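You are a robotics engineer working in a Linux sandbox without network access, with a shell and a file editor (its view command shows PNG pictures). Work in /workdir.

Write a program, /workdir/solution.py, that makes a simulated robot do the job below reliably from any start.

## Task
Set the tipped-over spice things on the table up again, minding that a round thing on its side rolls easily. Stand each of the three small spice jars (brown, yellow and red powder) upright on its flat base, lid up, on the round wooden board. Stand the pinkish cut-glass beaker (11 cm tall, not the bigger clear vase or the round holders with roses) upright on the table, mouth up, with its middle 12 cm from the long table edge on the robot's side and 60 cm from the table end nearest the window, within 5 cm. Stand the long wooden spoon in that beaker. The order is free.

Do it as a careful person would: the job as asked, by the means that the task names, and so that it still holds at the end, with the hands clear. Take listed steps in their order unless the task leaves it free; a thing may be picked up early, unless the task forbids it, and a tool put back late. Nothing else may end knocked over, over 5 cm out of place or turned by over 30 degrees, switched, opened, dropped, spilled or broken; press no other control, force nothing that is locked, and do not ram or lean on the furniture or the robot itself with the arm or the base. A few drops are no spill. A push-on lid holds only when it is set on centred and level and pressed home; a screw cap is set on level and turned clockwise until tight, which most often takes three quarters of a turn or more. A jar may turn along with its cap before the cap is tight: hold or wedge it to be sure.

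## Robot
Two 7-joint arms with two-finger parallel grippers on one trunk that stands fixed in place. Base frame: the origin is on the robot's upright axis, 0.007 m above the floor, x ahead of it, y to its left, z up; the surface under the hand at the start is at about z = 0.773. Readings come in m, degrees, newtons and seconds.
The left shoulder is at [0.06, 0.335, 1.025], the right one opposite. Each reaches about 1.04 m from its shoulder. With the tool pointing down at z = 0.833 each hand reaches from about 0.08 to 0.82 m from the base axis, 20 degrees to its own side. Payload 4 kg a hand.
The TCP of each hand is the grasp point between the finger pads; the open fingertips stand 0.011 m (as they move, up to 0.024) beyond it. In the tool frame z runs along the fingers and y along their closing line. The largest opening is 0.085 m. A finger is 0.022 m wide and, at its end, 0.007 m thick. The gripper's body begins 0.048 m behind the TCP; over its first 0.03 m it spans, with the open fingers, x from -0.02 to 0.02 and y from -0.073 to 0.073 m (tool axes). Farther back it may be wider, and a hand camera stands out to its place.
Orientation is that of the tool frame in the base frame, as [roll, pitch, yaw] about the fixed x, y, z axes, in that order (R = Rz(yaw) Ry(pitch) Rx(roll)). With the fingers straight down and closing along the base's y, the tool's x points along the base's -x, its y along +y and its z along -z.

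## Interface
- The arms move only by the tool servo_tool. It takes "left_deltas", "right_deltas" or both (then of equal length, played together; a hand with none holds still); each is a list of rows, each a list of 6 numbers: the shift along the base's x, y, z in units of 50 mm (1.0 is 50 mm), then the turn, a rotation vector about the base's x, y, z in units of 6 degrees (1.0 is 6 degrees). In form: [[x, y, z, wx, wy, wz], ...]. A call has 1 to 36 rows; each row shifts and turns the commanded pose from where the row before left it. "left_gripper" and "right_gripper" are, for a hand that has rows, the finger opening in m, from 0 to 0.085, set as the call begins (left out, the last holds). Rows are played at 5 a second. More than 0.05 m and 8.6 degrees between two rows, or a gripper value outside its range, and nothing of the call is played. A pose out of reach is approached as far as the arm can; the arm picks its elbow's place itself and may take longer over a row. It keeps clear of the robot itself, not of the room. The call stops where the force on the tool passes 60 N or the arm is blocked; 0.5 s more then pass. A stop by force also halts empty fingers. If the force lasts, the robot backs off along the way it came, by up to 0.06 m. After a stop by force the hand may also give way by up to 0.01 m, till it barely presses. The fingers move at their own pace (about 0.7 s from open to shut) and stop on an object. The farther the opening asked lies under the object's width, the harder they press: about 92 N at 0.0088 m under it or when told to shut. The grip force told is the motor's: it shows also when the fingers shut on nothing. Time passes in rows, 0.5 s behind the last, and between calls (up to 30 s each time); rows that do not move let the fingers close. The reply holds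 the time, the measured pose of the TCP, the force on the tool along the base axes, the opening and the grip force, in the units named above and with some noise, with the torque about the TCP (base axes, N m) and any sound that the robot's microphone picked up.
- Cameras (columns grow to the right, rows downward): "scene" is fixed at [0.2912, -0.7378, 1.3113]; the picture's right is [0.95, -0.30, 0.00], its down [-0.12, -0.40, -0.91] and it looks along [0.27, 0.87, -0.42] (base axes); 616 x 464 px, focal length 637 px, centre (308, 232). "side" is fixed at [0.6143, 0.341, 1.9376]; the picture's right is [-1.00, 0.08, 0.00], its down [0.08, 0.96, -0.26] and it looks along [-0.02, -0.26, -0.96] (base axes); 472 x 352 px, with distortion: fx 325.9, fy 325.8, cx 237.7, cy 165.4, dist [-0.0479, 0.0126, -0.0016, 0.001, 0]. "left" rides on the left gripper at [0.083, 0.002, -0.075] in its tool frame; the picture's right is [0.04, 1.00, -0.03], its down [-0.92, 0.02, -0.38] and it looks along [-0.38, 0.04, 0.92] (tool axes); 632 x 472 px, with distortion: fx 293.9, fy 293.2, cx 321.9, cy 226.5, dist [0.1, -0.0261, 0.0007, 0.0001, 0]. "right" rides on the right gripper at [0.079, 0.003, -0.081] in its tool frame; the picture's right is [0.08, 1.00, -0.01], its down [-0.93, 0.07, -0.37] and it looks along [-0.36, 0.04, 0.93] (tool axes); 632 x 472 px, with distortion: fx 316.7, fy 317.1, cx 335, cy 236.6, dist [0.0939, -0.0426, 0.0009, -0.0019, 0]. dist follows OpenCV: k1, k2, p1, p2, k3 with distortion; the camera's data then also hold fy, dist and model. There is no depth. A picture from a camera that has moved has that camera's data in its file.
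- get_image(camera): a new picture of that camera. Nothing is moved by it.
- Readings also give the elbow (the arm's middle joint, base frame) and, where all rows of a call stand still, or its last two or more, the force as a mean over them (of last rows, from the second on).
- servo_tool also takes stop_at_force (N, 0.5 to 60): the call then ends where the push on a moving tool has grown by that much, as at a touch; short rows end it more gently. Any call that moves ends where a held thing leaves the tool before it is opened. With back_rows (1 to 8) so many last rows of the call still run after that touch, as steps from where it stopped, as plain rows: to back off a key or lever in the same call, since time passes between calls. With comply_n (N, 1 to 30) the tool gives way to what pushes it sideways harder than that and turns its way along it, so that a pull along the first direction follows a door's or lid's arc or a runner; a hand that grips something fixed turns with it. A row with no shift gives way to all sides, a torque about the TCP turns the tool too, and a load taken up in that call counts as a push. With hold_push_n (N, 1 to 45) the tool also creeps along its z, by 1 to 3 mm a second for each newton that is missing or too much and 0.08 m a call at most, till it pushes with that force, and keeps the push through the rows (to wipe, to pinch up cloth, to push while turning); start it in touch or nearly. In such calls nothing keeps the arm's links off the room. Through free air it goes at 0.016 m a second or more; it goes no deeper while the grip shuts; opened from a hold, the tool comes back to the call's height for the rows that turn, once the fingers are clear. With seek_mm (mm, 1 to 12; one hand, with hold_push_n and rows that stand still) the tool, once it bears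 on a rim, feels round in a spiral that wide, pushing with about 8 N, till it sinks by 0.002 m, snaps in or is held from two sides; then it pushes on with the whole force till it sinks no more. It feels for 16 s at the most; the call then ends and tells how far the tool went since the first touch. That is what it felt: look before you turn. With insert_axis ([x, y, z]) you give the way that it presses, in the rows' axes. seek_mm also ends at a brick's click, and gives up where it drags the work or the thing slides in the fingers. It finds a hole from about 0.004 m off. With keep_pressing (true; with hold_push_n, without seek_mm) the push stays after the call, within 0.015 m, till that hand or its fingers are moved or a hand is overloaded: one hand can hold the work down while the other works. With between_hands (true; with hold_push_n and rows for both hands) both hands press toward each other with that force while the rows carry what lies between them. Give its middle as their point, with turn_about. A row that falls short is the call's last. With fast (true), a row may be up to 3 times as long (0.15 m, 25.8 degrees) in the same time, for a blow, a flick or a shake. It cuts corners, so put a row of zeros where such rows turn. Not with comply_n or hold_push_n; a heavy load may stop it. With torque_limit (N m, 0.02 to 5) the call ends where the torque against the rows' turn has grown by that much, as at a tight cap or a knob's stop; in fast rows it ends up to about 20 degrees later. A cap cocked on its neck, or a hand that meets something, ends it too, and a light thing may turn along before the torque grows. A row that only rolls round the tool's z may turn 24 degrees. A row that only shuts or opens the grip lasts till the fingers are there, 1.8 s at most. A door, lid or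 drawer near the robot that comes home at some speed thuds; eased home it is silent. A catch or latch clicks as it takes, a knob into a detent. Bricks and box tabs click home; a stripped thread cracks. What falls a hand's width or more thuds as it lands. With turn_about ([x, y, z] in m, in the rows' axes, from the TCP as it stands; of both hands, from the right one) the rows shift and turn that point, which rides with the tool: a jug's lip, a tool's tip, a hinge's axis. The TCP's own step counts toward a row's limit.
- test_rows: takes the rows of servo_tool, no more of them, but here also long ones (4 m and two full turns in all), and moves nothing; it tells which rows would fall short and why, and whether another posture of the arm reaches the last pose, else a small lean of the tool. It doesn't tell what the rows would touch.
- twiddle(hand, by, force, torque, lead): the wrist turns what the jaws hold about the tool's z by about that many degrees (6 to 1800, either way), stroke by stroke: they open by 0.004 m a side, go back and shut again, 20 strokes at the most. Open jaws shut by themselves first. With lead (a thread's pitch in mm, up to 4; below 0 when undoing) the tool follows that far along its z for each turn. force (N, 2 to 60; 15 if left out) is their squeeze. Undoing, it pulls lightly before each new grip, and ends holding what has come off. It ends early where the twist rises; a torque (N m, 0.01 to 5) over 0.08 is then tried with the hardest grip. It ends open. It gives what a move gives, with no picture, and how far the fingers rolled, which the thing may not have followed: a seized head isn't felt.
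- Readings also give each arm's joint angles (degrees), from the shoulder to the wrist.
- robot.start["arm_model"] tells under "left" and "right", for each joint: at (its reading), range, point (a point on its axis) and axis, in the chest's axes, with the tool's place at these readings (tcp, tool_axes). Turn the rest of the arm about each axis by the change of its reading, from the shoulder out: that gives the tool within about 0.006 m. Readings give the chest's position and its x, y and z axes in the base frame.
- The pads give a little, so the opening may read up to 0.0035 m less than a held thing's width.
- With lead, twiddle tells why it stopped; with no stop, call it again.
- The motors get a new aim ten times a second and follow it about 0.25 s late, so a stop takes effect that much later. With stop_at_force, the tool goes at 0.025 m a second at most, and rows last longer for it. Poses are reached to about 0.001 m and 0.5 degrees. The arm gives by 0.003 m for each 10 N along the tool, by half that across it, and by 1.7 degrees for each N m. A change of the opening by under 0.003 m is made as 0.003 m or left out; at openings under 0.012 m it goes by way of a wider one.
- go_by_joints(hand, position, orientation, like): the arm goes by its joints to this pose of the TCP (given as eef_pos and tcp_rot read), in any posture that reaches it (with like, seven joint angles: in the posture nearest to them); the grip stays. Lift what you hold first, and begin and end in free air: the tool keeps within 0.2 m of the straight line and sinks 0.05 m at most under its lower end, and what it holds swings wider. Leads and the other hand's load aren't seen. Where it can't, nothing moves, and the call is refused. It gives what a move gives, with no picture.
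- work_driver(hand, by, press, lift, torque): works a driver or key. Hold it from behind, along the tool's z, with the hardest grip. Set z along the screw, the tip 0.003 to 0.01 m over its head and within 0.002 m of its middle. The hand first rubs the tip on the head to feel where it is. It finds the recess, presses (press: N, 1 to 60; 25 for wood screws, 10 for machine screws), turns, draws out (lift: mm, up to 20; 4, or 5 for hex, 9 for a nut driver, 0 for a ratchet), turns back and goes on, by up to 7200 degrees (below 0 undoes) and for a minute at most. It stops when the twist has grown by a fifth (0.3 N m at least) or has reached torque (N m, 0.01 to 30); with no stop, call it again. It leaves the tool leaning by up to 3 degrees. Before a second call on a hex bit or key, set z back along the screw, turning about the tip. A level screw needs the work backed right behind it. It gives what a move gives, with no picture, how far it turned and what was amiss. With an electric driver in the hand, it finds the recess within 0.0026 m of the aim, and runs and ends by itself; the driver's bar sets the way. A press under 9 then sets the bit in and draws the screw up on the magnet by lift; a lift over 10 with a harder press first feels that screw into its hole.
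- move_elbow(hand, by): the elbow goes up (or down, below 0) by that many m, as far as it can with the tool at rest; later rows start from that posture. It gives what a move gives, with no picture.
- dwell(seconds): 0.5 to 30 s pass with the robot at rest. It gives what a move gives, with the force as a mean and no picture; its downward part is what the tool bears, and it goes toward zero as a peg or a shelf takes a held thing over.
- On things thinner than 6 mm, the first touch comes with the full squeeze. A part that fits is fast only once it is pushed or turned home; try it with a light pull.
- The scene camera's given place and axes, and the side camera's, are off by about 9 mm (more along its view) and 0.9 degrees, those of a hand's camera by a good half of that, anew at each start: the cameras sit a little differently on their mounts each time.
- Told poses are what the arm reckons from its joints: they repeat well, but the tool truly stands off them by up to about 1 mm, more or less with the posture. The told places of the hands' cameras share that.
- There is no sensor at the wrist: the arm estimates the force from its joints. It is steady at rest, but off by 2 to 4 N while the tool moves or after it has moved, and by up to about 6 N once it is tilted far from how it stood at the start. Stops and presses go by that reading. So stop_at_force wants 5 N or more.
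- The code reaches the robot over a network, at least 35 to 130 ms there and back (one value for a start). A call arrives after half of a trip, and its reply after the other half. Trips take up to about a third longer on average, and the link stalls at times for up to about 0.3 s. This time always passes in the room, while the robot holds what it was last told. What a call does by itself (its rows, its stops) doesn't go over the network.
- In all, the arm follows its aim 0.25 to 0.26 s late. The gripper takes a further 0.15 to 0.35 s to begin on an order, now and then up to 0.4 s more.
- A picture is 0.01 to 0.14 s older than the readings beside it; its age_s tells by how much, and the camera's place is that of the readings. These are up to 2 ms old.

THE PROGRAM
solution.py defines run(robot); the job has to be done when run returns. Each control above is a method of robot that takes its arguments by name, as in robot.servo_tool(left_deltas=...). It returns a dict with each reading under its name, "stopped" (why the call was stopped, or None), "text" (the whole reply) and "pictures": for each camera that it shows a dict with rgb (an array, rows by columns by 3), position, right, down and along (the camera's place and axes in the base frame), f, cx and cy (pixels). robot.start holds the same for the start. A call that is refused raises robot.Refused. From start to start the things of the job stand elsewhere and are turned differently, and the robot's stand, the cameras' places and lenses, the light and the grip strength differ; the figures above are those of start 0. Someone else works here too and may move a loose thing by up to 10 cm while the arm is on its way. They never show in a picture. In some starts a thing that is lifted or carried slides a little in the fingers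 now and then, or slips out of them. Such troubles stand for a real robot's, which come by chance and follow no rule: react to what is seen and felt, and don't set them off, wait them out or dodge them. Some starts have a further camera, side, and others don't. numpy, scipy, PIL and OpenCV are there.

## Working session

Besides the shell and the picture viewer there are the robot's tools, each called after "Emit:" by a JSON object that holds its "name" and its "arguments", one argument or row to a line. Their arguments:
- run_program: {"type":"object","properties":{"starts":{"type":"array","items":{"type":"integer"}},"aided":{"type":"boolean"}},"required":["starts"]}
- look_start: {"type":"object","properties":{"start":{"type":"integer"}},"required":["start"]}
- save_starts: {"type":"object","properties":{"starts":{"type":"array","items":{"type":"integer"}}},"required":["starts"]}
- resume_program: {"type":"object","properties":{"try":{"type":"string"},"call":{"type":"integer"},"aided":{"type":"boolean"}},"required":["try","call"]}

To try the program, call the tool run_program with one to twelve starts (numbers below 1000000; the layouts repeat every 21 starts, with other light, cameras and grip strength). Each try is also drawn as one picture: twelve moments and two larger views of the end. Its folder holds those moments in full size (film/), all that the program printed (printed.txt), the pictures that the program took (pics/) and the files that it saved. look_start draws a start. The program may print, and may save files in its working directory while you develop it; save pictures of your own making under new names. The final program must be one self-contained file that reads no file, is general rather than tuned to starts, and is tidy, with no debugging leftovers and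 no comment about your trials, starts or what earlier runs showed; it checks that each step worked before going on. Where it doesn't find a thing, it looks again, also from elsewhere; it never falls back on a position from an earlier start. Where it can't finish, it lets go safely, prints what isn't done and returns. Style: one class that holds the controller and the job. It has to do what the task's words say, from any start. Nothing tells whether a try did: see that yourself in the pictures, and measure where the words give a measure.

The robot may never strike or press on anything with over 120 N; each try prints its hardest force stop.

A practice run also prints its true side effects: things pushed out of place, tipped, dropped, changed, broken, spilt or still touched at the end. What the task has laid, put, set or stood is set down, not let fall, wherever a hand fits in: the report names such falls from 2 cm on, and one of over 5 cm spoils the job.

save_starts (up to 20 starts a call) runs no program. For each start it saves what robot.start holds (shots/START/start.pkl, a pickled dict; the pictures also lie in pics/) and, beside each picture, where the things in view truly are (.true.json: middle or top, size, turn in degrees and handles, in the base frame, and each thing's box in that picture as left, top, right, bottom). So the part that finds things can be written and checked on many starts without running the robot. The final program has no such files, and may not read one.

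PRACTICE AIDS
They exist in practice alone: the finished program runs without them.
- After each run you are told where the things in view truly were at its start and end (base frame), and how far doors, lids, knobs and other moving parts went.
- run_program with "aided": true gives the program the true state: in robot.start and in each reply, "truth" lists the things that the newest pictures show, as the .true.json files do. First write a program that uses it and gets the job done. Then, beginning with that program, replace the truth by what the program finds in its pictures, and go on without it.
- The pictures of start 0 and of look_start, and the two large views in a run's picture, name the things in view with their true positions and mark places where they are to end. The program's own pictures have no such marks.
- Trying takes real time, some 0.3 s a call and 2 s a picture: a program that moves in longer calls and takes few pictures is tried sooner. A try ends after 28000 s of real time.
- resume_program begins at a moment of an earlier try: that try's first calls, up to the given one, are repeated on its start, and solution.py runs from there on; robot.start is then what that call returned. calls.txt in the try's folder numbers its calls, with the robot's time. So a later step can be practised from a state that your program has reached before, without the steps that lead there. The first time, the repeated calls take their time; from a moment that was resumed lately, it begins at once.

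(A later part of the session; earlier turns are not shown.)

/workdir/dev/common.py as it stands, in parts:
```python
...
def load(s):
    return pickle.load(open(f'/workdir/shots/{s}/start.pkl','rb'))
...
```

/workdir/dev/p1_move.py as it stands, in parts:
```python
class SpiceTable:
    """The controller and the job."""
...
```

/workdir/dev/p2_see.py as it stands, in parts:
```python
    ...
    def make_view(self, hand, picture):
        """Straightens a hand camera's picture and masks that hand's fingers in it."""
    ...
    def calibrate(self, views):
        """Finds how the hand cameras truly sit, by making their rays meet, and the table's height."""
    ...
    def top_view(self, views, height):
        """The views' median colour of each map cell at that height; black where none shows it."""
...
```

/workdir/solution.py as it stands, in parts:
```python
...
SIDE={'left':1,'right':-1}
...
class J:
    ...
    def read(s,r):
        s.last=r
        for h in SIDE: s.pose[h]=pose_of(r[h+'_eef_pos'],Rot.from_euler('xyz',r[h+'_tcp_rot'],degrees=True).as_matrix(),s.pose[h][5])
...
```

```bash
cd /workdir && cat dev/p2_see.py
```

```text
    # ------------------------------------------------------------------ pictures

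    def make_view(self, hand, picture):
        """Straightens a hand camera's picture and masks that hand's fingers in it."""
        lens = np.array([[picture["f"], 0, picture["cx"]],
                         [0, picture.get("fy", picture["f"]), picture["cy"]], [0, 0, 1]])
        raw = np.ascontiguousarray(picture["rgb"], np.uint8)
        maps = cv2.initUndistortRectifyMap(lens, np.array(picture.get("dist", np.zeros(5)), float),
                                           None, lens, raw.shape[1::-1], cv2.CV_32FC1)
        axes = np.column_stack([picture[name] for name in ("right", "down", "along")])
        view = Record(hand=hand, lens=lens, told_at=np.array(picture["position"], float),
                      told_axes=Rotation.from_matrix(axes).as_matrix())
        straight = cv2.remap(raw, *maps, cv2.INTER_CUBIC, borderMode=cv2.BORDER_REPLICATE)
        view.rgb = straight.astype(np.float32) / 255
        self.correct(view)

        free = cv2.remap(np.ones(raw.shape[:2], np.uint8), *maps, cv2.INTER_NEAREST)
        half = self.reading[hand + "_gripper_width"] / 2
        pad = ((-0.015, 0.015), (half - 0.003, half + 0.018), (-0.03, self.finger_reach(2 * half) + 0.005))
        knuckle = ((-0.022, 0.022), (half - 0.003, 0.078), (-0.055, -0.02))
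        pose = self.pose[hand]
        for box, side in itertools.product((pad, knuckle), (1, -1)):
            corners = np.array(list(itertools.product(*box))) * [1, side, 1]
            pixels = self.project(view, pose[:3] + corners @ self.axes_of(pose).T)
            cv2.fillConvexPoly(free, cv2.convexHull(pixels.astype(np.int32)), 0)
        view.free = cv2.erode(free, np.ones((5, 5)), borderValue=0).astype(np.float32)

        # Edges are kept as vectors of twice their angle, so that mere texture averages out.
        tones = cv2.GaussianBlur(np.log(view.rgb + 0.15), (0, 0), 0.7)
        dx, dy = cv2.Scharr(tones, -1, 1, 0) / 32, cv2.Scharr(tones, -1, 0, 1) / 32
        steep = np.sqrt((dx * dx + dy * dy).mean(2)) + 1e-6
        weight = view.free / (steep * ((steep + cv2.GaussianBlur(steep, (0, 0), 2.5)) / 2 + 0.02))
        view.sharp = np.dstack([(dx * dx - dy * dy).mean(2) * weight, 2 * (dx * dy).mean(2) * weight, view.free])
        view.soft = cv2.GaussianBlur(view.sharp, (0, 0), 2.5)
        return view

    def correct(self, view):
        """Applies what is known of a camera's true seat and colour cast."""
        seat = self.seat[view.hand]
        view.at = view.told_at + view.told_axes @ seat[:3]
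        view.axes = view.told_axes @ Rotation.from_rotvec(seat[3:]).as_matrix()
        view.colour = cv2.GaussianBlur(view.rgb, (0, 0), 0.8) * self.white[view.hand]

    @staticmethod
    def project(view, points):
        rays = (points - view.at) @ (view.axes @ view.lens.T)
        return (rays[..., :2] / np.maximum(rays[..., 2:], 0.005)).astype(np.float32)

    @staticmethod
    def hsv(rgb):
        """Hue (degrees, from -60), saturation and value."""
        flat = cv2.cvtColor(np.float32(rgb).reshape(-1, 1, 3), cv2.COLOR_RGB2HSV).reshape(np.shape(rgb))
        return (flat[..., 0] + 60) % 360 - 60, flat[..., 1], flat[..., 2]

    def balance_white(self, views):
        """Takes each camera's colour cast from the bright, nearly grey things that it shows."""
        for hand in SIDE:
            pixels = np.vstack([view.rgb[view.free > 0][::7] for view in views if view.hand == hand])
            pixels = pixels[pixels.max(1) < 0.98]
            for tint in (0.3, 0.15):
                balanced = pixels * self.white[hand]
                grey = pixels[balanced.min(1) > (1 - tint) * balanced.max(1)]
                white = np.median(grey[grey.mean(1) >= np.percentile(grey.mean(1), 80)], 0)
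                self.white[hand] = white.mean() / white

    @staticmethod
    def match_features(views):
        """Gives pairs of view numbers and, for each pair, two camera rays to the same spot."""
        sift = cv2.SIFT_create(1500, contrastThreshold=0.015, enable_precise_upscale=True)
        rays, looks = [], []
        for view in views:
            spots, look = sift.detectAndCompute(np.uint8(255 * view.rgb.mean(2) ** 0.6), np.uint8(view.free))
            rays.append(np.array([(*spot.pt, 1) for spot in spots]) @ np.linalg.inv(view.lens).T)
            looks.append(np.sqrt(look / look.sum(1, keepdims=True)))
        pairs, sights = [], []
        for i, j in itertools.combinations(range(len(views)), 2):
            alike = looks[i] @ looks[j].T
            own, other = np.arange(len(alike)), alike.argmax(1)
            best, mutual = alike[own, other], alike.argmax(0)[other] == own
            alike[own, other] = 0
            for k in own[mutual & (1 - best < 0.6 * (1 - alike.max(1)))]:
                pairs.append((i, j))
                sights.append((rays[i][k], rays[j][other[k]]))
        return np.array(pairs), np.array(sights)

    def calibrate(self, views):
        """Finds how the hand cameras truly sit, by making their rays meet, and the table's height."""
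        pairs, sights = self.match_features(views)
        camera = np.array([list(SIDE).index(view.hand) for view in views])
        told_at = np.array([view.told_at for view in views])
        told_axes = np.array([view.told_axes for view in views])
        unit = np.repeat([0.005, 0.01], 3)

        def meet(guess, chosen):
            seats = (guess.reshape(2, 6) * unit)[camera]
            at = (told_at + np.einsum("nij,nj->ni", told_axes, seats[:, :3]))[pairs[chosen]]
            axes = told_axes @ Rotation.from_rotvec(seats[:, 3:]).as_matrix()
            a, b = np.einsum("nkij,nkj->kni", axes[pairs[chosen]], sights[chosen])
            base, normal = at[:, 1] - at[:, 0], np.cross(a, b)
            area = (normal * normal).sum(1) + 1e-12
            far_a, far_b = ((np.cross(base, ray) * normal).sum(1) / area for ray in (b, a))
            miss = 300 * (base * normal).sum(1) / np.sqrt(area) / (np.hypot(far_a, far_b) + 1e-9)
            return miss, at[:, 0] + a * far_a[:, None], np.minimum(far_a, far_b)

        guess = np.zeros(12)
        for pixels in (10, 1.5):
            miss, _, far = meet(guess, slice(None))
            good = (abs(miss) < pixels) & (far > 0.2) & (far < 2)
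            guess = least_squares(lambda g: np.r_[meet(g, good)[0], 0.3 * g], guess,
                                  loss="soft_l1", f_scale=0.3).x
        miss, spots, _ = meet(guess, good)
        heights = spots[(abs(miss) < 0.6) & (spots[:, 0] < 0.66), 2]
        levels = np.arange(0.66, 0.90, 0.0005)
        votes = np.exp(-((heights[:, None] - levels) / 0.0015) ** 2).sum(0)
        peaks = (votes == ndimage.maximum_filter1d(votes, 15)) & (votes > 0.5 * votes.max())
        self.table_z = levels[peaks][0]
        self.seat = dict(zip(SIDE, guess.reshape(2, 6) * unit))
        self.balance_white(views)
        for view in views:
            self.correct(view)

    # ------------------------------------------------------------------ maps

    def flatten(self, view, image, height):
        """Redraws a view's image on the map, as if all in it lay at that height over the table."""
        plane = np.column_stack([(0, CELL, 0), (CELL, 0, 0), np.r_[MAP_ORIGIN, self.table_z + height] - view.at])
        warp = view.lens @ view.axes.T @ plane
        flat = cv2.warpPerspective(image, warp, MAP_SHAPE[::-1], flags=cv2.INTER_LINEAR | cv2.WARP_INVERSE_MAP)
        rows, columns = np.ogrid[:MAP_SHAPE[0], :MAP_SHAPE[1]]
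        flat[warp[2, 0] * columns < -warp[2, 1] * rows - warp[2, 2]] = 0
        return flat

    def top_view(self, views, height):
        """The views' median colour of each map cell at that height; black where none shows it."""
        seen = np.array([self.flatten(view, view.free, height) > 0.99 for view in views])
        stack = np.array([self.flatten(view, view.colour, height) for view in views])
        stack[~seen] = np.inf
        stack.sort(0)
        middle = np.maximum(seen.sum(0) - 1, 0) // 2
        return np.nan_to_num(np.take_along_axis(stack, middle[None, ..., None], 0)[0], posinf=0)

    def places(self, mask, height, step):
        """Points on a grid of that many cells where the mask is set."""
        cells = np.argwhere(mask[::step, ::step]) * step
        return np.column_stack([MAP_ORIGIN + cells * CELL, np.full(len(cells), self.table_z + height)])

    def on_table(self, points):
        """Distances of points from the table's near edge and from its end at the window."""
        return np.moveaxis((points[..., :2] - self.corner) @ self.table_axes, -1, 0)

    @staticmethod
    def disc(radius):
        cells = 2 * round(radius / CELL) + 1
        return cv2.getStructuringElement(cv2.MORPH_ELLIPSE, (cells, cells))

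    # ------------------------------------------------------------------ outlines

    @staticmethod
    def make_shape(sides=(), rims=(), oval=None):
        """Samples a shape: stations on its round sides, points on its edges, and its whole skin."""
        stations, edges, skin = [], [], []

        def circle(count):
            return [np.array([np.cos(a), np.sin(a), 0]) for a in np.arange(count) * 2 * np.pi / count]

        for line in sides:
            heights, radii = np.transpose(line)
            along = np.linspace(heights[0], heights[-1], min(3 + int(np.ptp(heights) / 0.009), 16))
            wide = np.interp(along, heights, radii)
            stations += [(*station, side) for station in zip(along, wide, np.gradient(wide, along))
                         for side in (1, -1)]
            skin += [UP * height + out * np.interp(height, heights, radii)
                     for height in np.arange(heights[0], heights[-1] + 0.003, 0.004)
                     for out in circle(int(1600 * radii.max()))]
        for height, radius, facing in rims:
            edges += [(UP * height + out * radius, np.cross(UP, out), UP * facing, out)
                      for out in circle(int(14 + 450 * radius))]
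            skin += [UP * height + out * radius for out in circle(int(1600 * radius))]
        if oval:
            middle, half_length, half_width = oval
            face = np.array([1.0, 0, 0])
            for c, s, _ in circle(24):
                point = np.array([0.004, s * half_width, middle + c * half_length])
                edges.append((point, (0, c * half_width, -s * half_length), face, -face))
            skin += [(x, s * half_width * part, middle + c * half_length * part)
                     for c, s, _ in circle(50) for x, part in ((0.008, 1), (-0.004, 0.5))]
        return Record(stations=np.float32(stations).reshape(-1, 4).T,
                      edges=np.float32(edges).transpose(1, 0, 2), skin=np.array(skin))

    def outline(self, kind, view, at, axes, size):
        """For many poses of a shape: its outline's points and normals in a camera's frame, and which show."""
        shape = self.shapes[kind]
        foot = np.float32((at - view.at) @ view.axes / size[:, None])
        turned = np.float32(axes.transpose(0, 2, 1) @ view.axes)
        eye = -np.einsum("nij,nj->ni", turned, foot)

        point, tangent, face, flank = shape.edges
        sight = point - eye[:, None]
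        shows = ((sight * face).sum(2) < 0) | ((sight * flank).sum(2) < 0)

        height, radius, slope, side = shape.stations
        aside = np.hypot(eye[:, :1], eye[:, 1:2]) + 1e-6
        cos = (radius + slope * (eye[:, 2:] - height)) / aside
        sin = side * np.sqrt(np.maximum(1 - cos * cos, 0))
        out_x = (cos * eye[:, :1] - sin * eye[:, 1:2]) / aside
        out_y = (cos * eye[:, 1:2] + sin * eye[:, :1]) / aside
        grazing = np.dstack(np.broadcast_arrays(radius * out_x, radius * out_y, height)) - eye[:, None]
        normal = np.dstack(np.broadcast_arrays(out_x, out_y, -slope))
        return (np.hstack([sight, grazing]) @ turned, np.hstack([np.cross(sight, tangent), normal]) @ turned,
                np.hstack([shows, abs(cos) < 1]))

    def support(self, kind, views, at, axes, size=1.0, edges="sharp"):
        """How well the pictures' edges follow a shape's outline, for many poses: 0 not at all, about 1 fully."""
        axes, size = np.broadcast_to(axes, (len(at), 3, 3)), np.broadcast_to(size, len(at))
        total, count = np.zeros(len(at)), np.full(len(at), 3.0 * len(views))
        for view in views:
            pixels = self.project(view, at + 0.05 * axes[:, :, 2])
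            framed = np.flatnonzero((abs(pixels - view.lens[:2, 2]) < 1.3 * view.lens[:2, 2]).all(1))
            for some in (framed[i:i + 4000] for i in range(0, len(framed), 4000)):
                sight, normal, shows = self.outline(kind, view, at[some], axes[some], size[some])
                pixels = sight @ np.float32(view.lens[:2].T) / np.maximum(sight[..., 2:], 0.005)
                found = cv2.remap(getattr(view, edges), pixels, None, cv2.INTER_LINEAR)
                x, y = normal[..., 0], normal[..., 1]
                along = (found[..., 0] * (x * x - y * y) + found[..., 1] * 2 * x * y) / (x * x + y * y + 1e-12)
                total[some] += (along * shows).sum(1)
                count[some] += (found[..., 2] * shows).sum(1)
        return total / count

    def fit(self, thing, views, shifts=((0.004, 0, 0), (0, 0.004, 0)), turns=(), growth=0.0, pivot=0.05):
        """Gives the thing as it best fits the pictures nearby.

        It may move by about the given shifts, turn by about the given rotation vectors round the
        point of its axis at the pivot's height, and change its size by about the growth.
        """
        ways = np.array([(*shift, 0, 0, 0, 0) for shift in shifts] + [(0, 0, 0, *turn, 0) for turn in turns]
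                        + [(0, 0, 0, 0, 0, 0, growth)])

        def posed(amounts):
            change = amounts @ ways
            axes = Rotation.from_rotvec(change[:, 3:6]).as_matrix() @ thing.axes
            return (thing.at + change[:, :3] + pivot * (thing.axes[:, 2] - axes[:, :, 2]), axes,
                    np.clip(thing.size + change[:, 6], 0.88, 1.12))

        amounts = self.random.normal(size=(40 * len(ways), len(ways)))
        amounts[0] = 0
        for edges in ["soft"] * 2 + ["sharp"] * 4:
            scores = self.support(thing.kind, views, *posed(amounts), edges)
            best = amounts[np.argsort(-scores)[:4 * len(ways)]]
            spread = 1.3 * np.cov(best.T) + 0.002 * np.eye(len(ways))
            amounts = np.vstack([best, self.random.multivariate_normal(best[:3].mean(0), spread, 20 * len(ways))])
        (at,), (axes,), (size,) = posed(best[:1])
        return self.changed(thing, at=at, axes=axes, size=size, score=scores.max())

    def search(self, kind, views, points, axes, count, pivot=0.0, **freedom):
        """Tries a shape with its pivot at all points in all orientations, and fits the best few."""
        points, axes = np.repeat(points, len(axes), 0), np.tile(axes, (len(points), 1, 1))
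        at = points - pivot * axes[:, :, 2]
        scores = self.support(kind, views, at, axes, edges="soft")
        found = []
        while len(found) < count and len(scores) and scores.max() > 0.05:
            k = scores.argmax()
            found.append(self.fit(Record(kind=kind, name=kind, at=at[k], axes=axes[k], size=1.0), views, **freedom))
            scores[np.linalg.norm(points - points[k], axis=1) < 0.025] = 0
        return sorted(found, key=lambda thing: -thing.score)

    @staticmethod
    def changed(record, **changes):
        return Record(**{**vars(record), **changes})

    @staticmethod
    def orientations(tip, step):
        """A thing's axes when tipped by that many degrees from upright, toward all sides."""
        return Rotation.from_euler("yz", [(-tip, way) for way in np.arange(0, 360, step)], degrees=True).as_matrix()

    @staticmethod
    def stands(thing):
        return thing.axes[2, 2] > 0.7

    def colours(self, thing, views, low, high, radius):
        """Hue, saturation and value of the pixels that show a thing between two heights along it."""
        pixels = [np.zeros((1, 3))]
        along, across = np.meshgrid(np.linspace(low, high, 7), np.linspace(-radius, radius, 7))
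        axis = thing.axes[:, 2]
        for view in views:
            sideways = np.cross(axis, thing.at - view.at)
            if np.linalg.norm(sideways) > 0.45 * np.linalg.norm(thing.at - view.at):
                sideways /= np.linalg.norm(sideways)
                spots = self.project(view, thing.at + along[..., None] * axis + across[..., None] * sideways)
                free = cv2.remap(view.free, spots, None, cv2.INTER_NEAREST) > 0
                pixels.append(cv2.remap(view.colour, spots, None, cv2.INTER_LINEAR)[free])
        return self.hsv(np.vstack(pixels))
```

```bash
cd /workdir && cat dev/p3_find.py; cat dev/t1.py; cat dev/common.py; cat solution.py
```

```text
    # ------------------------------------------------------------------ finding things

    def find_corner(self, views):
        """Finds the table's near edge and its end at the window, on the robot's right."""
        def darkening(points, inward):
            points = np.concatenate([points, np.full(points.shape[:-1] + (1,), self.table_z)], -1)
            total, count = 0, 0.5 * points.shape[1]
            for view in views:
                tones = np.dstack([np.log(view.colour.mean(2) + 0.05), view.free])
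                outer, inner = (cv2.remap(tones, self.project(view, points + way * np.r_[inward, 0]), None,
                                          cv2.INTER_LINEAR) for way in (-0.005, 0.005))
                seen = np.minimum(outer[..., 1], inner[..., 1]) > 0.99
                total = total + (np.clip(outer[..., 0] - inner[..., 0], -0.4, 0.4) * seen).sum(1)
                count = count + seen.sum(1)
            return ndimage.uniform_filter1d(total / count, 9)

        offsets, along = np.arange(0.25, 0.62, 0.001), np.arange(-0.6, 0.6, 0.015)
        frames = Rotation.from_euler("z", np.arange(-16, 16, 0.4), degrees=True).as_matrix()[:, :2, :2]
        grid = np.stack(np.meshgrid(offsets, along, indexing="ij"), -1)
        edge = darkening(np.vstack([grid @ frame.T for frame in frames]), (1, 0))
        turn, k = divmod(edge.argmax(), len(offsets))
        frame, near = frames[turn], offsets[k]

        ends = np.arange(-1.05, -0.5, 0.001)
        grid = np.stack(np.meshgrid(near + np.arange(0.01, 0.17, 0.005), ends), -1)
        end = darkening(grid @ frame.T, frame[:, 1])
        self.table_axes, self.corner = frame, frame @ (near, ends[end.argmax()])
        self.note("corner", edge.max(), end.max(), end[abs(ends - ends[end.argmax()]) > 0.02].max())
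        return min(edge.max(), end.max()) > 0.1

    def find_board(self, views):
        """Finds the round board and the glass bowl on it."""
        hue, saturation, value = self.hsv(self.top_view(views, BOARD_HEIGHT))
        wood = np.float32((hue > 5) & (hue < 38) & (saturation > 0.4) & (value > 0.25))
        cover = cv2.filter2D(wood, -1, np.float32(self.disc(0.16)), borderType=cv2.BORDER_CONSTANT)
        upright = [np.eye(3)]
        boards = self.search("board", views, self.places(cover > 0.93 * cover.max(), 0, 2), upright, 1, growth=0.03)
        if not boards:
            return None, None
        middle = np.linalg.norm(self.cells - boards[0].at[:2], axis=2) < 0.11
        bowls = self.search("bowl", views, self.places(middle, BOARD_HEIGHT, 2), upright, 3,
                            shifts=0.004 * np.eye(3), growth=0.04)
        return boards[0], bowls[0] if bowls else None

    def find_jars(self, views, board):
        """Finds the jars, lying or standing, on the table or on the board, by their lids."""
        lids = []
        for view in views:
            hue, saturation, value = self.hsv(view.colour)
            lid = (hue > 14) & (hue < 70) & (saturation > 0.33) & (value > 0.52)
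            lids.append(np.dstack([lid * view.free, view.free]))
        from_board = np.linalg.norm(self.cells - board.at[:2], axis=2) / board.size
        inside = self.on_table(self.cells)[0] > -0.05
        found = []
        for floor, region in ((0, inside & (from_board > 0.165)), (BOARD_HEIGHT, from_board < 0.19)):
            for lying in (True, False):
                height = floor + (JAR_RADIUS if lying else LID_MIDDLE)
                votes = cv2.blur(sum(self.flatten(view, lid, height) for view, lid in zip(views, lids)), (5, 5))
                points = self.places(region & (votes[..., 0] > 0.5 * votes[..., 1] + 0.3), height, 3)
                if lying:
                    found += self.search("jar", views, points, self.orientations(90, 10), 2 if floor else 7,
                                         LID_MIDDLE, turns=[0.08 * UP])
                else:
                    found += self.search("jar", views, points, [np.eye(3)], 4, LID_MIDDLE,
                                         shifts=np.diag([0.003, 0.003, 0.002]))
        jars = []
        for jar in sorted(found, key=lambda jar: -jar.score):
            hue, saturation, value = self.colours(jar, views, 0.090, 0.099, 0.015)
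            coloured = (hue > 10) & (hue < 70) & (saturation > 0.3) & (value > 0.35)
            apart = all(self.gap(jar, other) > 0.03 for other in jars)
            self.note("jar?", self.stands(jar), jar.at + 0.05 * jar.axes[:, 2], jar.score, coloured.mean(), apart)
            if jar.score > 0.3 and coloured.mean() > 0.5 and apart and len(jars) < 3:
                jars.append(jar)
        return jars

    @staticmethod
    def gap(jar, other):
        """The least distance between two jars' axes."""
        a, b = (thing.at + np.linspace(0.015, 0.088, 8)[:, None] * thing.axes[:, 2] for thing in (jar, other))
        return np.linalg.norm(a[:, None] - b, axis=2).min()

    def find_glasses(self, views, board):
        """Finds the beaker, and the tumblers and mugs that must not be knocked."""
        from_edge = self.on_table(self.cells)[0]
        region = (from_edge > 0.01) & (from_edge < 0.45) & (np.linalg.norm(self.cells - board.at[:2], axis=2) > 0.18)
        points = self.places(region, 0, 4)
        beakers = self.search("beaker", views, points, [np.eye(3)], 4, growth=0.025)
        cups = self.search("cup", views, points, [np.eye(3)], 6, shifts=0.004 * np.eye(3), growth=0.04)
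        for b in beakers + cups:
            self.note(b.kind + "?", b.at, b.size, b.score)
        return beakers[0], cups

    def is_wooden(self, spoon, views):
        for part in ((0.02, 0.065, 0.003), (0.10, 0.28, 0.002)):
            hue, saturation, value = self.colours(spoon, views, *part)
            if np.mean((hue > 10) & (hue < 55) & (saturation > 0.15) & (value > 0.4)) < 0.5:
                return False
        return True

    def find_spoon(self, views):
        """Finds the lying spoon by its pale bowl."""
        hue, saturation, value = self.hsv(self.top_view(views, 0.01))
        pale = np.float32((hue > 15) & (hue < 50) & (saturation > 0.18) & (saturation < 0.55) & (value > 0.48))
        from_edge = self.on_table(self.cells)[0]
        bowls = (cv2.blur(pale, (15, 15)) > 0.8) & (from_edge > -0.1) & (from_edge < 0.45)
        spoons = self.search("spoon", views, self.places(bowls, HANDLE_RADIUS, 4), self.orientations(90, 3), 3,
                             0.042, turns=[0.02 * UP], growth=0.02)
        for b in spoons:
            self.note(b.kind + "?", b.at + 0.148 * b.size * b.axes[:, 2], b.size, b.score, self.is_wooden(b, views))
        return spoons[0]

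import sys,time; sys.path.insert(0,'/workdir/dev')
from common import *
exec(''.join(open(f'/workdir/dev/{n}.py').read() for n in ('p0_head','p1_move','p2_see','p3_find')))
for st in sys.argv[1:]:
    L=pickle.load(open(f'/workdir/runs/005_start{st}/log.pkl','rb')); T={}
    for l in L:
        for t in l['truth']: T[t['name']+str(t.get('centre'))]=t
    print('=====',st,[(t['name'][:7],t['centre']) for t in T.values() if any(k in t['name'] for k in('jar','beaker','wooden','tumb','mug','tin','mixing'))])
    j=SpiceTable(None); j.reading={h+'_gripper_width':0.085 for h in SIDE}; V=[]; ts=[time.time()]
    for l in L: j.pose[l['hand']]=l['pose']; V.append(j.make_view(l['hand'],l['pic']))
    ts+=[time.time()]; j.calibrate(V); ts+=[time.time()]; j.find_corner(V); V=V[2:]; ts+=[time.time()]
    tb=[t for t in T.values() if 'strip' in t['name']][0]
    j.note('table',j.table_z-tb['top'][2],j.on_table(np.array(tb['top'])))
    b,w=j.find_board(V); j.note('board',b.at,b.size,b.score,'bowl',w.at,w.size,w.score); ts+=[time.time()]
    N=j.note; j.note=lambda *a:N(*a) if a[3]>0.22 else 0
    j.find_jars(V,b); j.note=N; ts+=[time.time()]; j.find_glasses(V,b); ts+=[time.time()]; j.find_spoon(V); ts+=[time.time()]
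    print(np.diff(ts).round(1))
import pickle, json, glob, os, numpy as np, cv2
def load(s):
    return pickle.load(open(f'/workdir/shots/{s}/start.pkl','rb'))
def truth(s):
    out={}
    for f in sorted(glob.glob(f'/workdir/shots/{s}/pics/*.true.json')):
        for t in json.load(open(f))['things']:
            k=t['name']
            if k=='lid': k='lid'+str(t['centre'])
            out[k]=t
    return out
def mont(ims,name,cols=3,sc=1,labels=None):
    out=[]
    for i,im in enumerate(ims):
        im=cv2.resize(im[:,:,::-1].copy(),(int(632*sc),int(472*sc)),interpolation=cv2.INTER_CUBIC if sc>=1 else cv2.INTER_AREA)
        if labels is not None: cv2.putText(im,str(labels[i]),(5,25),0,0.7,(0,255,0),2)
        out.append(im)
    while len(out)%cols: out.append(out[0]*0)
    cv2.imwrite(name,np.vstack([np.hstack(out[i:i+cols]) for i in range(0,len(out),cols)]))
def pic(path):
    d=json.load(open(path.replace('.png','.json')))
    d={k:(np.array(v) if isinstance(v,list) else v) for k,v in d.items()}
    d['rgb']=cv2.imread(path)[:,:,::-1].copy()
    return d
def proj(p,X):
    R=np.array([p['right'],p['down'],p['along']])
    K=np.array([[p['f'],0,p['cx']],[0,p.get('fy',p['f']),p['cy']],[0,0,1]])
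    Y=(np.atleast_2d(X)-p['position'])@R.T
    return cv2.projectPoints(Y,np.zeros(3),np.zeros(3),K,np.array(p.get('dist',np.zeros(5))))[0][:,0]
import numpy as np, time, pickle
from scipy.spatial.transform import Rotation as Rot
DOWN=np.diag([1.,-1,-1])
SIDE={'left':1,'right':-1}
def axes(p):
    p=np.asarray(p,float)
    return Rot.from_rotvec([p[4],-p[3],0],degrees=True).as_matrix()@Rot.from_euler('z',p[5],degrees=True).as_matrix()@DOWN
def pose_of(pos,R,near):
    z=R[:,2]; h=np.hypot(*z[:2]); t=z[:2]/max(h,1e-9)*np.degrees(np.arctan2(h,-z[2]))
    x=Rot.from_rotvec([t[1],-t[0],0],degrees=True).inv().apply(R[:,0])
    s=np.degrees(np.arctan2(x[1],x[0])); s=near+(s-near+180)%360-180
    return np.r_[pos,t,s]
class J:
    def __init__(s,robot):
        s.r=robot; s.pose={h:np.r_[0,0,0,0,0,-180*k] for h,k in SIDE.items()}; s.read(robot.start); s.log=[]
    def read(s,r):
        s.last=r
        for h in SIDE: s.pose[h]=pose_of(r[h+'_eef_pos'],Rot.from_euler('xyz',r[h+'_tcp_rot'],degrees=True).as_matrix(),s.pose[h][5])
    def move(s,**goal):
        n=1
        for h,g in goal.items():
            d=np.array(g)-s.pose[h]; n=max(n,np.linalg.norm(d[:3])/0.045,(np.hypot(*d[3:5])+abs(d[5]))/8)
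        n=int(np.ceil(n)); kw={}
        for h,g in goal.items():
            P=np.linspace(s.pose[h],g,n+1)
            kw[h+'_deltas']=[np.r_[(b-a)[:3]/0.05,Rot.from_matrix(axes(b)@axes(a).T).as_rotvec(degrees=True)/6].tolist() for a,b in zip(P,P[1:])]+[[0]*6]*2
            s.pose[h]=P[-1]
        r=s.r.servo_tool(**kw); s.read(r)
        print(r['t'],r['stopped'],[(k,v) for k,v in r.items() if 'reach' in k],[(r[h+'_joint angles'],r[h+'_elbow']) for h in goal],file=open('dbg.txt','a'))
    def look(s):
        for h in SIDE:
            r=s.r.get_image(camera=h); s.log.append(dict(hand=h,pic=r['pictures'][h],pose=s.pose[h].copy(),truth=r.get('truth')))
def run(robot):
    j=J(robot)
    for h in SIDE: j.log.append(dict(hand=h,pic=robot.start['pictures'][h],pose=j.pose[h].copy(),truth=robot.start.get('truth')))
    for s in [(0.45,0.42,1.12,22,-35,-70),(0.64,0.38,1.13,18,-32,-60),(0.64,0.16,1.15,28,-5,-10),(0.38,0.17,1.15,40,0,0),(0.43,0.50,1.15,26,0,-10)]:
        s=np.array(s); j.move(left=s,right=s*[1,-1,1,1,-1,-1]); j.look()
    pickle.dump(j.log,open('log.pkl','wb'))
```

```bash
cd /workdir && python dev/t1.py 1 5 8 11 16 17 2>&1 | cut -c1-420 | grep -v "^cup" | awk '{ if ($1=="jar?" && $NF=="False") next; print }' | head -150
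```

```text
===== 1 [('cumin j', [0.622, 0.072, 0.802]), ('round w', [0.877, 0.102, 0.793]), ('turmeri', [0.691, -0.087, 0.802]), ('paprika', [0.706, 0.177, 0.832]), ('cut gla', [0.715, -0.192, 0.835]), ('wooden ', [0.494, 0.451, 0.788]), ('masala ', [0.523, 0.277, 0.837]), ('glass m', [0.897, 0.088, 0.848])]
corner 0.284 0.316 0.105
table -0.002 [0.129 0.748]
board [0.88  0.1   0.779] 1.039 0.479 bowl [0.893 0.085 0.811] 0.994 0.6
jar? False [ 0.691 -0.089  0.801] 0.918 0.96 True
jar? False [0.622 0.07  0.801] 0.888 0.974 True
jar? True [0.706 0.175 0.832] 0.88 0.995 True
jar? False [0.375 0.372 0.801] 0.365 0.0 True
jar? True [0.501 0.269 0.834] 0.3 0.0 True
jar? True [0.516 0.301 0.835] 0.278 0.0 True
jar? True [0.532 0.252 0.834] 0.268 0.98 True
beaker? [ 0.717 -0.193  0.779] 1.014 0.653
beaker? [0.523 0.276 0.779] 1.098 0.457
beaker? [0.689 0.536 0.779] 1.12 0.305
beaker? [0.681 0.644 0.779] 0.88 0.253
spoon? [0.496 0.45  0.785] 1.008 1.005 True
spoon? [0.495 0.45  0.785] 1.013 0.955 True
spoon? [0.505 0.451 0.785] 0.983 0.726 True
[0.5 1.2 2.  0.4 1.1 0.8 0.6]
===== 5 [('cumin j', [0.618, 0.023, 0.795]), ('round w', [0.897, 0.089, 0.786]), ('turmeri', [0.678, -0.099, 0.795]), ('paprika', [0.631, 0.208, 0.795]), ('cut gla', [0.716, -0.191, 0.829]), ('wooden ', [0.534, 0.246, 0.781]), ('masala ', [0.566, -0.372, 0.83]), ('mug', [0.513, 0.546, 0.821]), ('glass m', [0.918, 0.074, 0.841])]
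corner 0.308 0.185 0.178
table 0.0 [0.131 1.033]
board [0.894 0.084 0.774] 1.036 0.465 bowl [0.92  0.078 0.797] 0.994 0.641
jar? False [ 0.677 -0.1    0.796] 0.925 0.986 True
jar? False [0.617 0.022 0.796] 0.894 0.78 True
jar? False [0.63  0.208 0.796] 0.882 0.57 True
jar? False [ 0.955 -0.558  0.796] 0.371 0.594 True
jar? True [ 0.582 -0.393  0.833] 0.295 0.98 True
jar? True [ 0.547 -0.351  0.834] 0.289 0.98 True
jar? True [ 0.544 -0.389  0.84 ] 0.26 0.98 True
jar? True [ 0.585 -0.356  0.839] 0.258 0.98 True
beaker? [ 0.716 -0.192  0.774] 1.037 0.731
beaker? [0.513 0.556 0.774] 0.998 0.518
beaker? [ 0.56  -0.372  0.774] 1.086 0.446
beaker? [0.748 0.572 0.774] 1.066 0.431
spoon? [0.532 0.247 0.78 ] 1.016 1.049 True
spoon? [0.536 0.242 0.78 ] 0.999 0.829 True
spoon? [0.525 0.255 0.78 ] 1.036 0.819 True
[0.3 1.3 2.1 0.4 2.4 0.8 0.7]
===== 8 [('cumin j', [0.566, 0.06, 0.795]), ('round w', [0.827, 0.104, 0.787]), ('turmeri', [0.608, -0.09, 0.795]), ('paprika', [0.653, 0.171, 0.826]), ('cut gla', [0.663, -0.178, 0.83]), ('wooden ', [0.408, 0.288, 0.782]), ('masala ', [0.522, -0.324, 0.831]), ('masala ', [0.409, 0.596, 0.831]), ('glass m', [0.847, 0.091, 0.842])]
corner 0.27 0.266 0.081
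table 0.001 [0.129 0.749]
board [0.825 0.109 0.775] 1.004 0.43 bowl [0.848 0.092 0.801] 0.974 0.647
jar? False [ 0.608 -0.089  0.796] 0.892 0.942 True
jar? True [0.653 0.173 0.826] 0.891 0.994 True
jar? False [0.567 0.062 0.796] 0.85 0.975 True
jar? True [0.428 0.583 0.819] 0.358 0.617 True
jar? False [0.424 0.61  0.796] 0.307 0.954 True
jar? True [ 0.513 -0.345  0.828] 0.302 0.0 True
jar? True [ 0.55  -0.332  0.833] 0.234 0.0 True
beaker? [ 0.666 -0.177  0.775] 1.029 0.665
beaker? [ 0.524 -0.319  0.775] 1.082 0.447
beaker? [0.408 0.593 0.775] 1.097 0.404
beaker? [ 0.527 -0.315  0.775] 1.02 0.38
spoon? [0.408 0.292 0.781] 1.015 0.998 True
spoon? [0.406 0.286 0.781] 1.062 0.89 True
spoon? [0.411 0.298 0.781] 1.004 0.798 True
[0.3 1.3 2.2 0.3 1.  0.7 0.3]
===== 11 [('cumin j', [0.6, -0.088, 0.809]), ('round w', [0.839, -0.065, 0.801]), ('turmeri', [0.631, -0.216, 0.809]), ('paprika', [0.685, 0.04, 0.839]), ('cut gla', [0.616, -0.302, 0.842]), ('wooden ', [0.637, 0.111, 0.796]), ('glass m', [0.856, -0.082, 0.855])]
corner 0.277 0.131 0.086
table 0.001 [0.129 0.746]
board [ 0.842 -0.065  0.789] 1.052 0.431 bowl [ 0.856 -0.082  0.813] 0.974 0.657
jar? True [0.683 0.041 0.84 ] 0.848 0.995 True
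jar? False [ 0.599 -0.087  0.811] 0.722 0.891 True
jar? False [ 0.631 -0.215  0.811] 0.721 0.919 True
jar? False [ 0.799 -0.714  0.811] 0.424 0.552 True
jar? True [0.716 0.247 0.847] 0.234 0.646 True
beaker? [ 0.616 -0.302  0.789] 1.003 0.626
beaker? [0.709 0.4   0.789] 0.984 0.363
beaker? [0.669 0.04  0.789] 0.935 0.311
beaker? [0.836 0.4   0.789] 1.081 0.303
spoon? [0.635 0.114 0.795] 0.986 1.061 True
spoon? [0.634 0.113 0.795] 0.969 0.889 True
spoon? [0.642 0.266 0.795] 1.014 0.283 False
[0.3 1.2 2.1 0.4 1.4 0.8 0.6]
===== 16 [('cumin j', [0.585, 0.049, 0.794]), ('round w', [0.853, 0.115, 0.786]), ('turmeri', [0.644, -0.074, 0.794]), ('paprika', [0.68, 0.186, 0.824]), ('cut gla', [0.693, -0.172, 0.827]), ('wooden ', [0.471, 0.179, 0.781]), ('masala ', [0.43, 0.456, 0.829]), ('masala ', [0.607, -0.329, 0.829]), ('glass m', [0.874, 0.102, 0.84])]
corner 0.294 0.306 0.084
table -0.001 [0.13  0.746]
board [0.857 0.115 0.772] 1.046 0.475 bowl [0.874 0.103 0.798] 0.939 0.698
jar? False [ 0.644 -0.073  0.793] 0.92 0.962 True
jar? True [0.68  0.187 0.823] 0.909 0.995 True
jar? False [0.584 0.05  0.793] 0.896 0.997 True
jar? True [ 0.629 -0.343  0.831] 0.342 0.98 True
jar? True [ 0.592 -0.35   0.829] 0.303 0.98 True
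jar? True [0.451 0.463 0.828] 0.287 0.98 True
jar? False [ 1.013 -0.519  0.793] 0.268 0.891 True
beaker? [ 0.694 -0.171  0.772] 1.011 0.698
beaker? [ 0.603 -0.327  0.772] 1.109 0.505
beaker? [0.428 0.455 0.772] 1.069 0.465
beaker? [ 0.617 -0.316  0.772] 0.969 0.313
spoon? [0.471 0.18  0.778] 1.0 1.066 True
spoon? [0.47  0.18  0.778] 1.045 0.91 True
spoon? [0.467 0.167 0.778] 1.076 0.793 True
[0.3 1.4 2.2 0.4 1.5 0.8 0.6]
===== 17 [('cumin j', [0.553, 0.028, 0.797]), ('round w', [0.853, -0.003, 0.789]), ('turmeri', [0.631, -0.153, 0.797]), ('paprika', [0.545, 0.107, 0.797]), ('cut gla', [0.648, -0.26, 0.832]), ('wooden ', [0.488, 0.4, 0.784]), ('masala ', [0.519, 0.634, 0.832]), ('glass m', [0.872, -0.019, 0.843])]
corner 0.302 0.222 0.099
table 0.001 [0.128 0.747]
board [ 0.855 -0.004  0.777] 1.053 0.449 bowl [ 0.874 -0.018  0.801] 1.002 0.63
jar? False [ 0.63  -0.154  0.798] 0.864 0.998 True
jar? False [0.553 0.027 0.798] 0.809 0.997 True
jar? False [0.545 0.107 0.798] 0.779 0.977 True
jar? True [0.507 0.609 0.836] 0.536 0.0 True
jar? True [0.544 0.622 0.82 ] 0.366 0.0 True
jar? True [0.58  0.396 0.82 ] 0.314 0.0 True
jar? False [0.502 0.644 0.798] 0.3 0.98 True
jar? True [0.498 0.652 0.824] 0.248 0.0 True
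beaker? [ 0.648 -0.261  0.777] 1.039 0.649
beaker? [0.521 0.625 0.777] 1.083 0.494
beaker? [0.515 0.636 0.777] 1.029 0.375
beaker? [0.851 0.438 0.777] 0.991 0.291
spoon? [0.49  0.4   0.783] 1.031 0.967 True
spoon? [0.49  0.4   0.783] 1.055 0.841 True
spoon? [0.48  0.4   0.783] 1.021 0.605 True
[0.3 1.2 2.3 0.4 1.6 0.9 0.6]
```

View /workdir/start0/pics/000_scene.png

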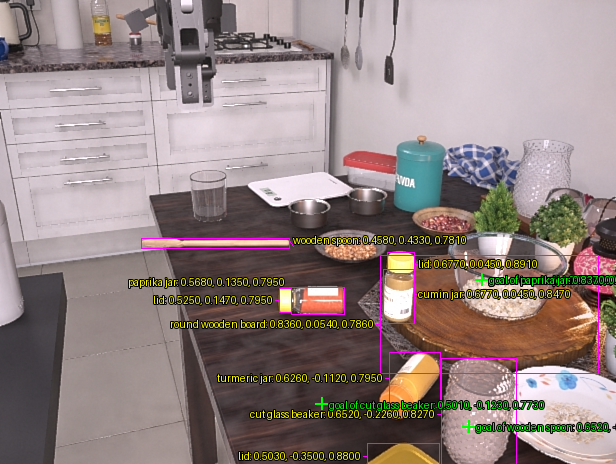

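View /workdir/start0/pics/000_side.png

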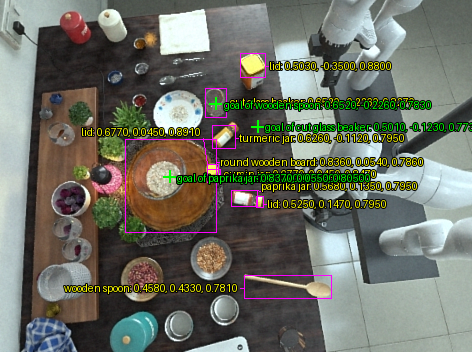

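```bash
cd /workdir && cat > dev/load.py <<'EOF'
import sys,time; sys.path.insert(0,'/workdir/dev')
from common import *
PARTS=[p for p in sorted(glob.glob('/workdir/dev/p[0-9]_*.py'))]
exec(''.join(open(p).read() for p in PARTS))
def survey(st,run='005'):
    L=pickle.load(open(f'/workdir/runs/{run}_start{st}/log.pkl','rb')); T={}
    for l in L:
        for t in l['truth']: T[t['name']+str(t.get('centre'))]=t
    j=SpiceTable(None); j.reading={h+'_gripper_width':0.085 for h in SIDE}; V=[]
    for l in L: j.pose[l['hand']]=l['pose']; V.append(j.make_view(l['hand'],l['pic']))
    j.calibrate(V)
    return j,V,list(T.values())
EOF
cat > dev/t2.py <<'EOF'
exec(open('/workdir/dev/load.py').read())
ims=[]
S=[0,1,5,8,11,15,16,17,19]
for st in S:
    j,V,T=survey(st)
    top=j.top_view(V,0)[:260,:400]
    ims.append(np.uint8(255*np.clip(top,0,1)**0.7)[::-1,::-1,::-1])
cv2.imwrite('/workdir/dev/m.png',np.vstack([np.hstack(ims[i:i+3]) for i in (0,3,6)]))
EOF
python dev/t2.py
```

```text
(no output)
```

View /workdir/dev/m.png

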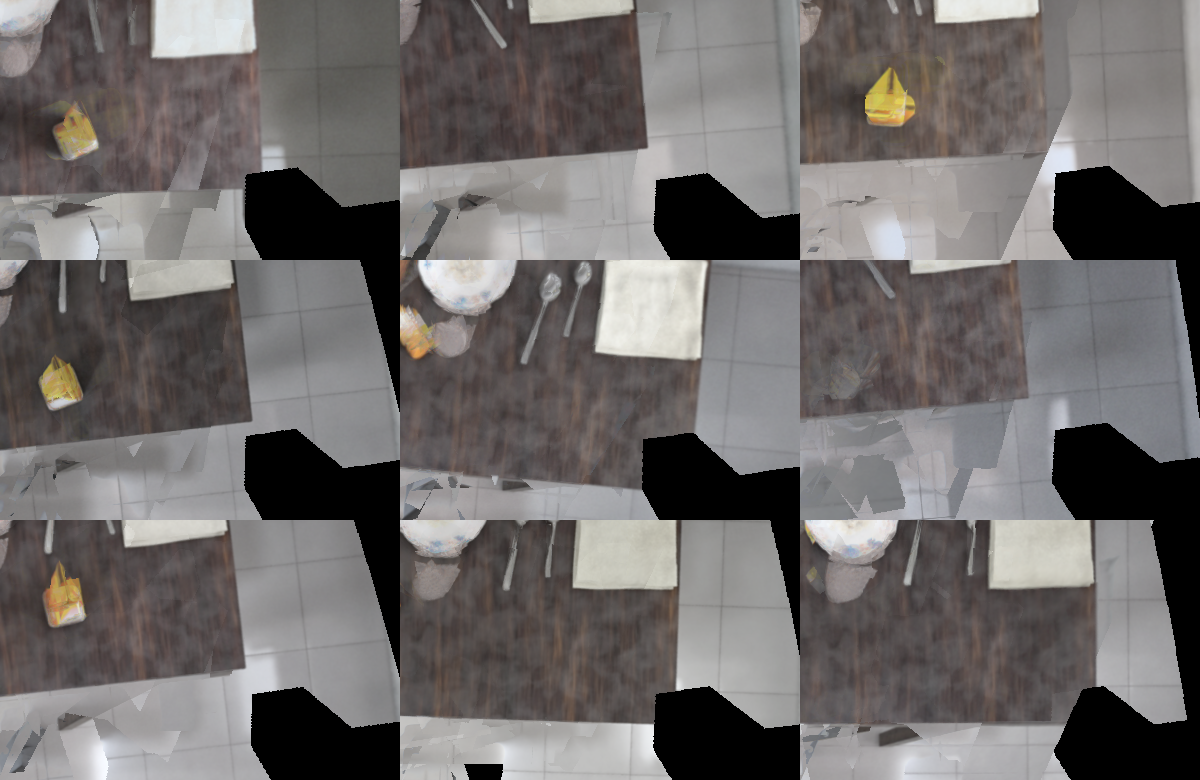

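```bash
cd /workdir && cat > dev/t2.py <<'EOF'
exec(open('/workdir/dev/load.py').read())
S=[0,1,5,8,11,15,16,17,19]
D={}
for st in S:
    j,V,T=survey(st)
    D[st]=(j.top_view(V,0),[t for t in T if 'strip' in t['name']][0],j.table_z)
pickle.dump(D,open('/tmp/tops.pkl','wb'))
EOF
python dev/t2.py; cat > dev/t3.py <<'EOF'
exec(open('/workdir/dev/load.py').read())
D=pickle.load(open('/tmp/tops.pkl','rb'))
ims=[]
for st,(top,tb,tz) in D.items():
    t0=time.time()
    tones=np.log(top+0.05); tones[top.max(2)==0]=np.nan
    def sample(points): return cv2.remap(tones,np.float32((points-MAP_ORIGIN)[...,::-1]/CELL),None,cv2.INTER_LINEAR,borderValue=[np.nan]*3)
    offsets, along = np.arange(0.27, 0.62, CELL), np.arange(-0.6, 0.6, 0.015)
    frames = Rotation.from_euler("z", np.arange(-16, 16, 0.25), degrees=True).as_matrix()[:, :2, :2]
    grid = np.stack(np.meshgrid(offsets, along, indexing="ij"), -1)
    g=np.array([sample(grid@f.T).mean(2) for f in frames])
    edge=np.nansum(np.clip(g[:,:-4]-g[:,4:],-0.5,0.5),2)/len(along)
    turn,k=np.unravel_index(edge.argmax(),edge.shape); frame,near=frames[turn],offsets[k+2]
    ends=np.arange(-1.0,-0.2,CELL)
    strip=sample(np.stack(np.meshgrid(near+np.arange(0.02,0.2,0.004),ends),-1)@frame.T)
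    w=6
    step=np.nanmedian(strip[:-w]-strip[w:],1)
    prof=np.nanmedian(strip,1)
    grain=np.nanmedian(np.abs(strip[:-w]+strip[w:]-2*strip[w//2:-w//2]).mean(2),1)
    tv=(np.array(tb['top'][:2])@frame)
    print(st,edge.max().round(2),(tv[0]-near).round(3),round(time.time()-t0,2))
    im=np.full((240,400,3),255,np.uint8)
    def pl(y,c,o=0): 
        y=np.nan_to_num(y); cv2.polylines(im,[np.int32(np.c_[np.arange(len(y))+o,239-y])],False,c,1)
    for c in range(3): pl((prof[:,c]+1.6)*100+90,[(0,0,255),(0,160,0),(255,0,0)][c])
    pl(np.linalg.norm(step,axis=1)*200,(0,0,0),w//2); pl(grain*1500,(200,0,200),w//2)
    x=int((tv[1]-0.75+1)/CELL); cv2.line(im,(x,0),(x,30),(0,0,0)); cv2.putText(im,str(st),(5,20),0,0.6,(0,0,0))
    ims.append(im)
cv2.imwrite('/workdir/dev/m.png',np.vstack([np.hstack(ims[i:i+3]) for i in (0,3,6)]))
EOF
python dev/t3.py 2>&1 | grep -v -i warn
```

```text
  step=np.nanmedian(strip[:-w]-strip[w:],1)
  prof=np.nanmedian(strip,1)
  grain=np.nanmedian(np.abs(strip[:-w]+strip[w:]-2*strip[w//2:-w//2]).mean(2),1)
0 0.43 0.129 0.08
1 0.5 0.13 0.08
5 0.49 0.13 0.08
8 0.45 0.129 0.08
11 0.48 0.13 0.07
15 0.46 0.131 0.07
16 0.48 0.129 0.08
17 0.49 0.128 0.08
19 0.47 0.13 0.08
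```

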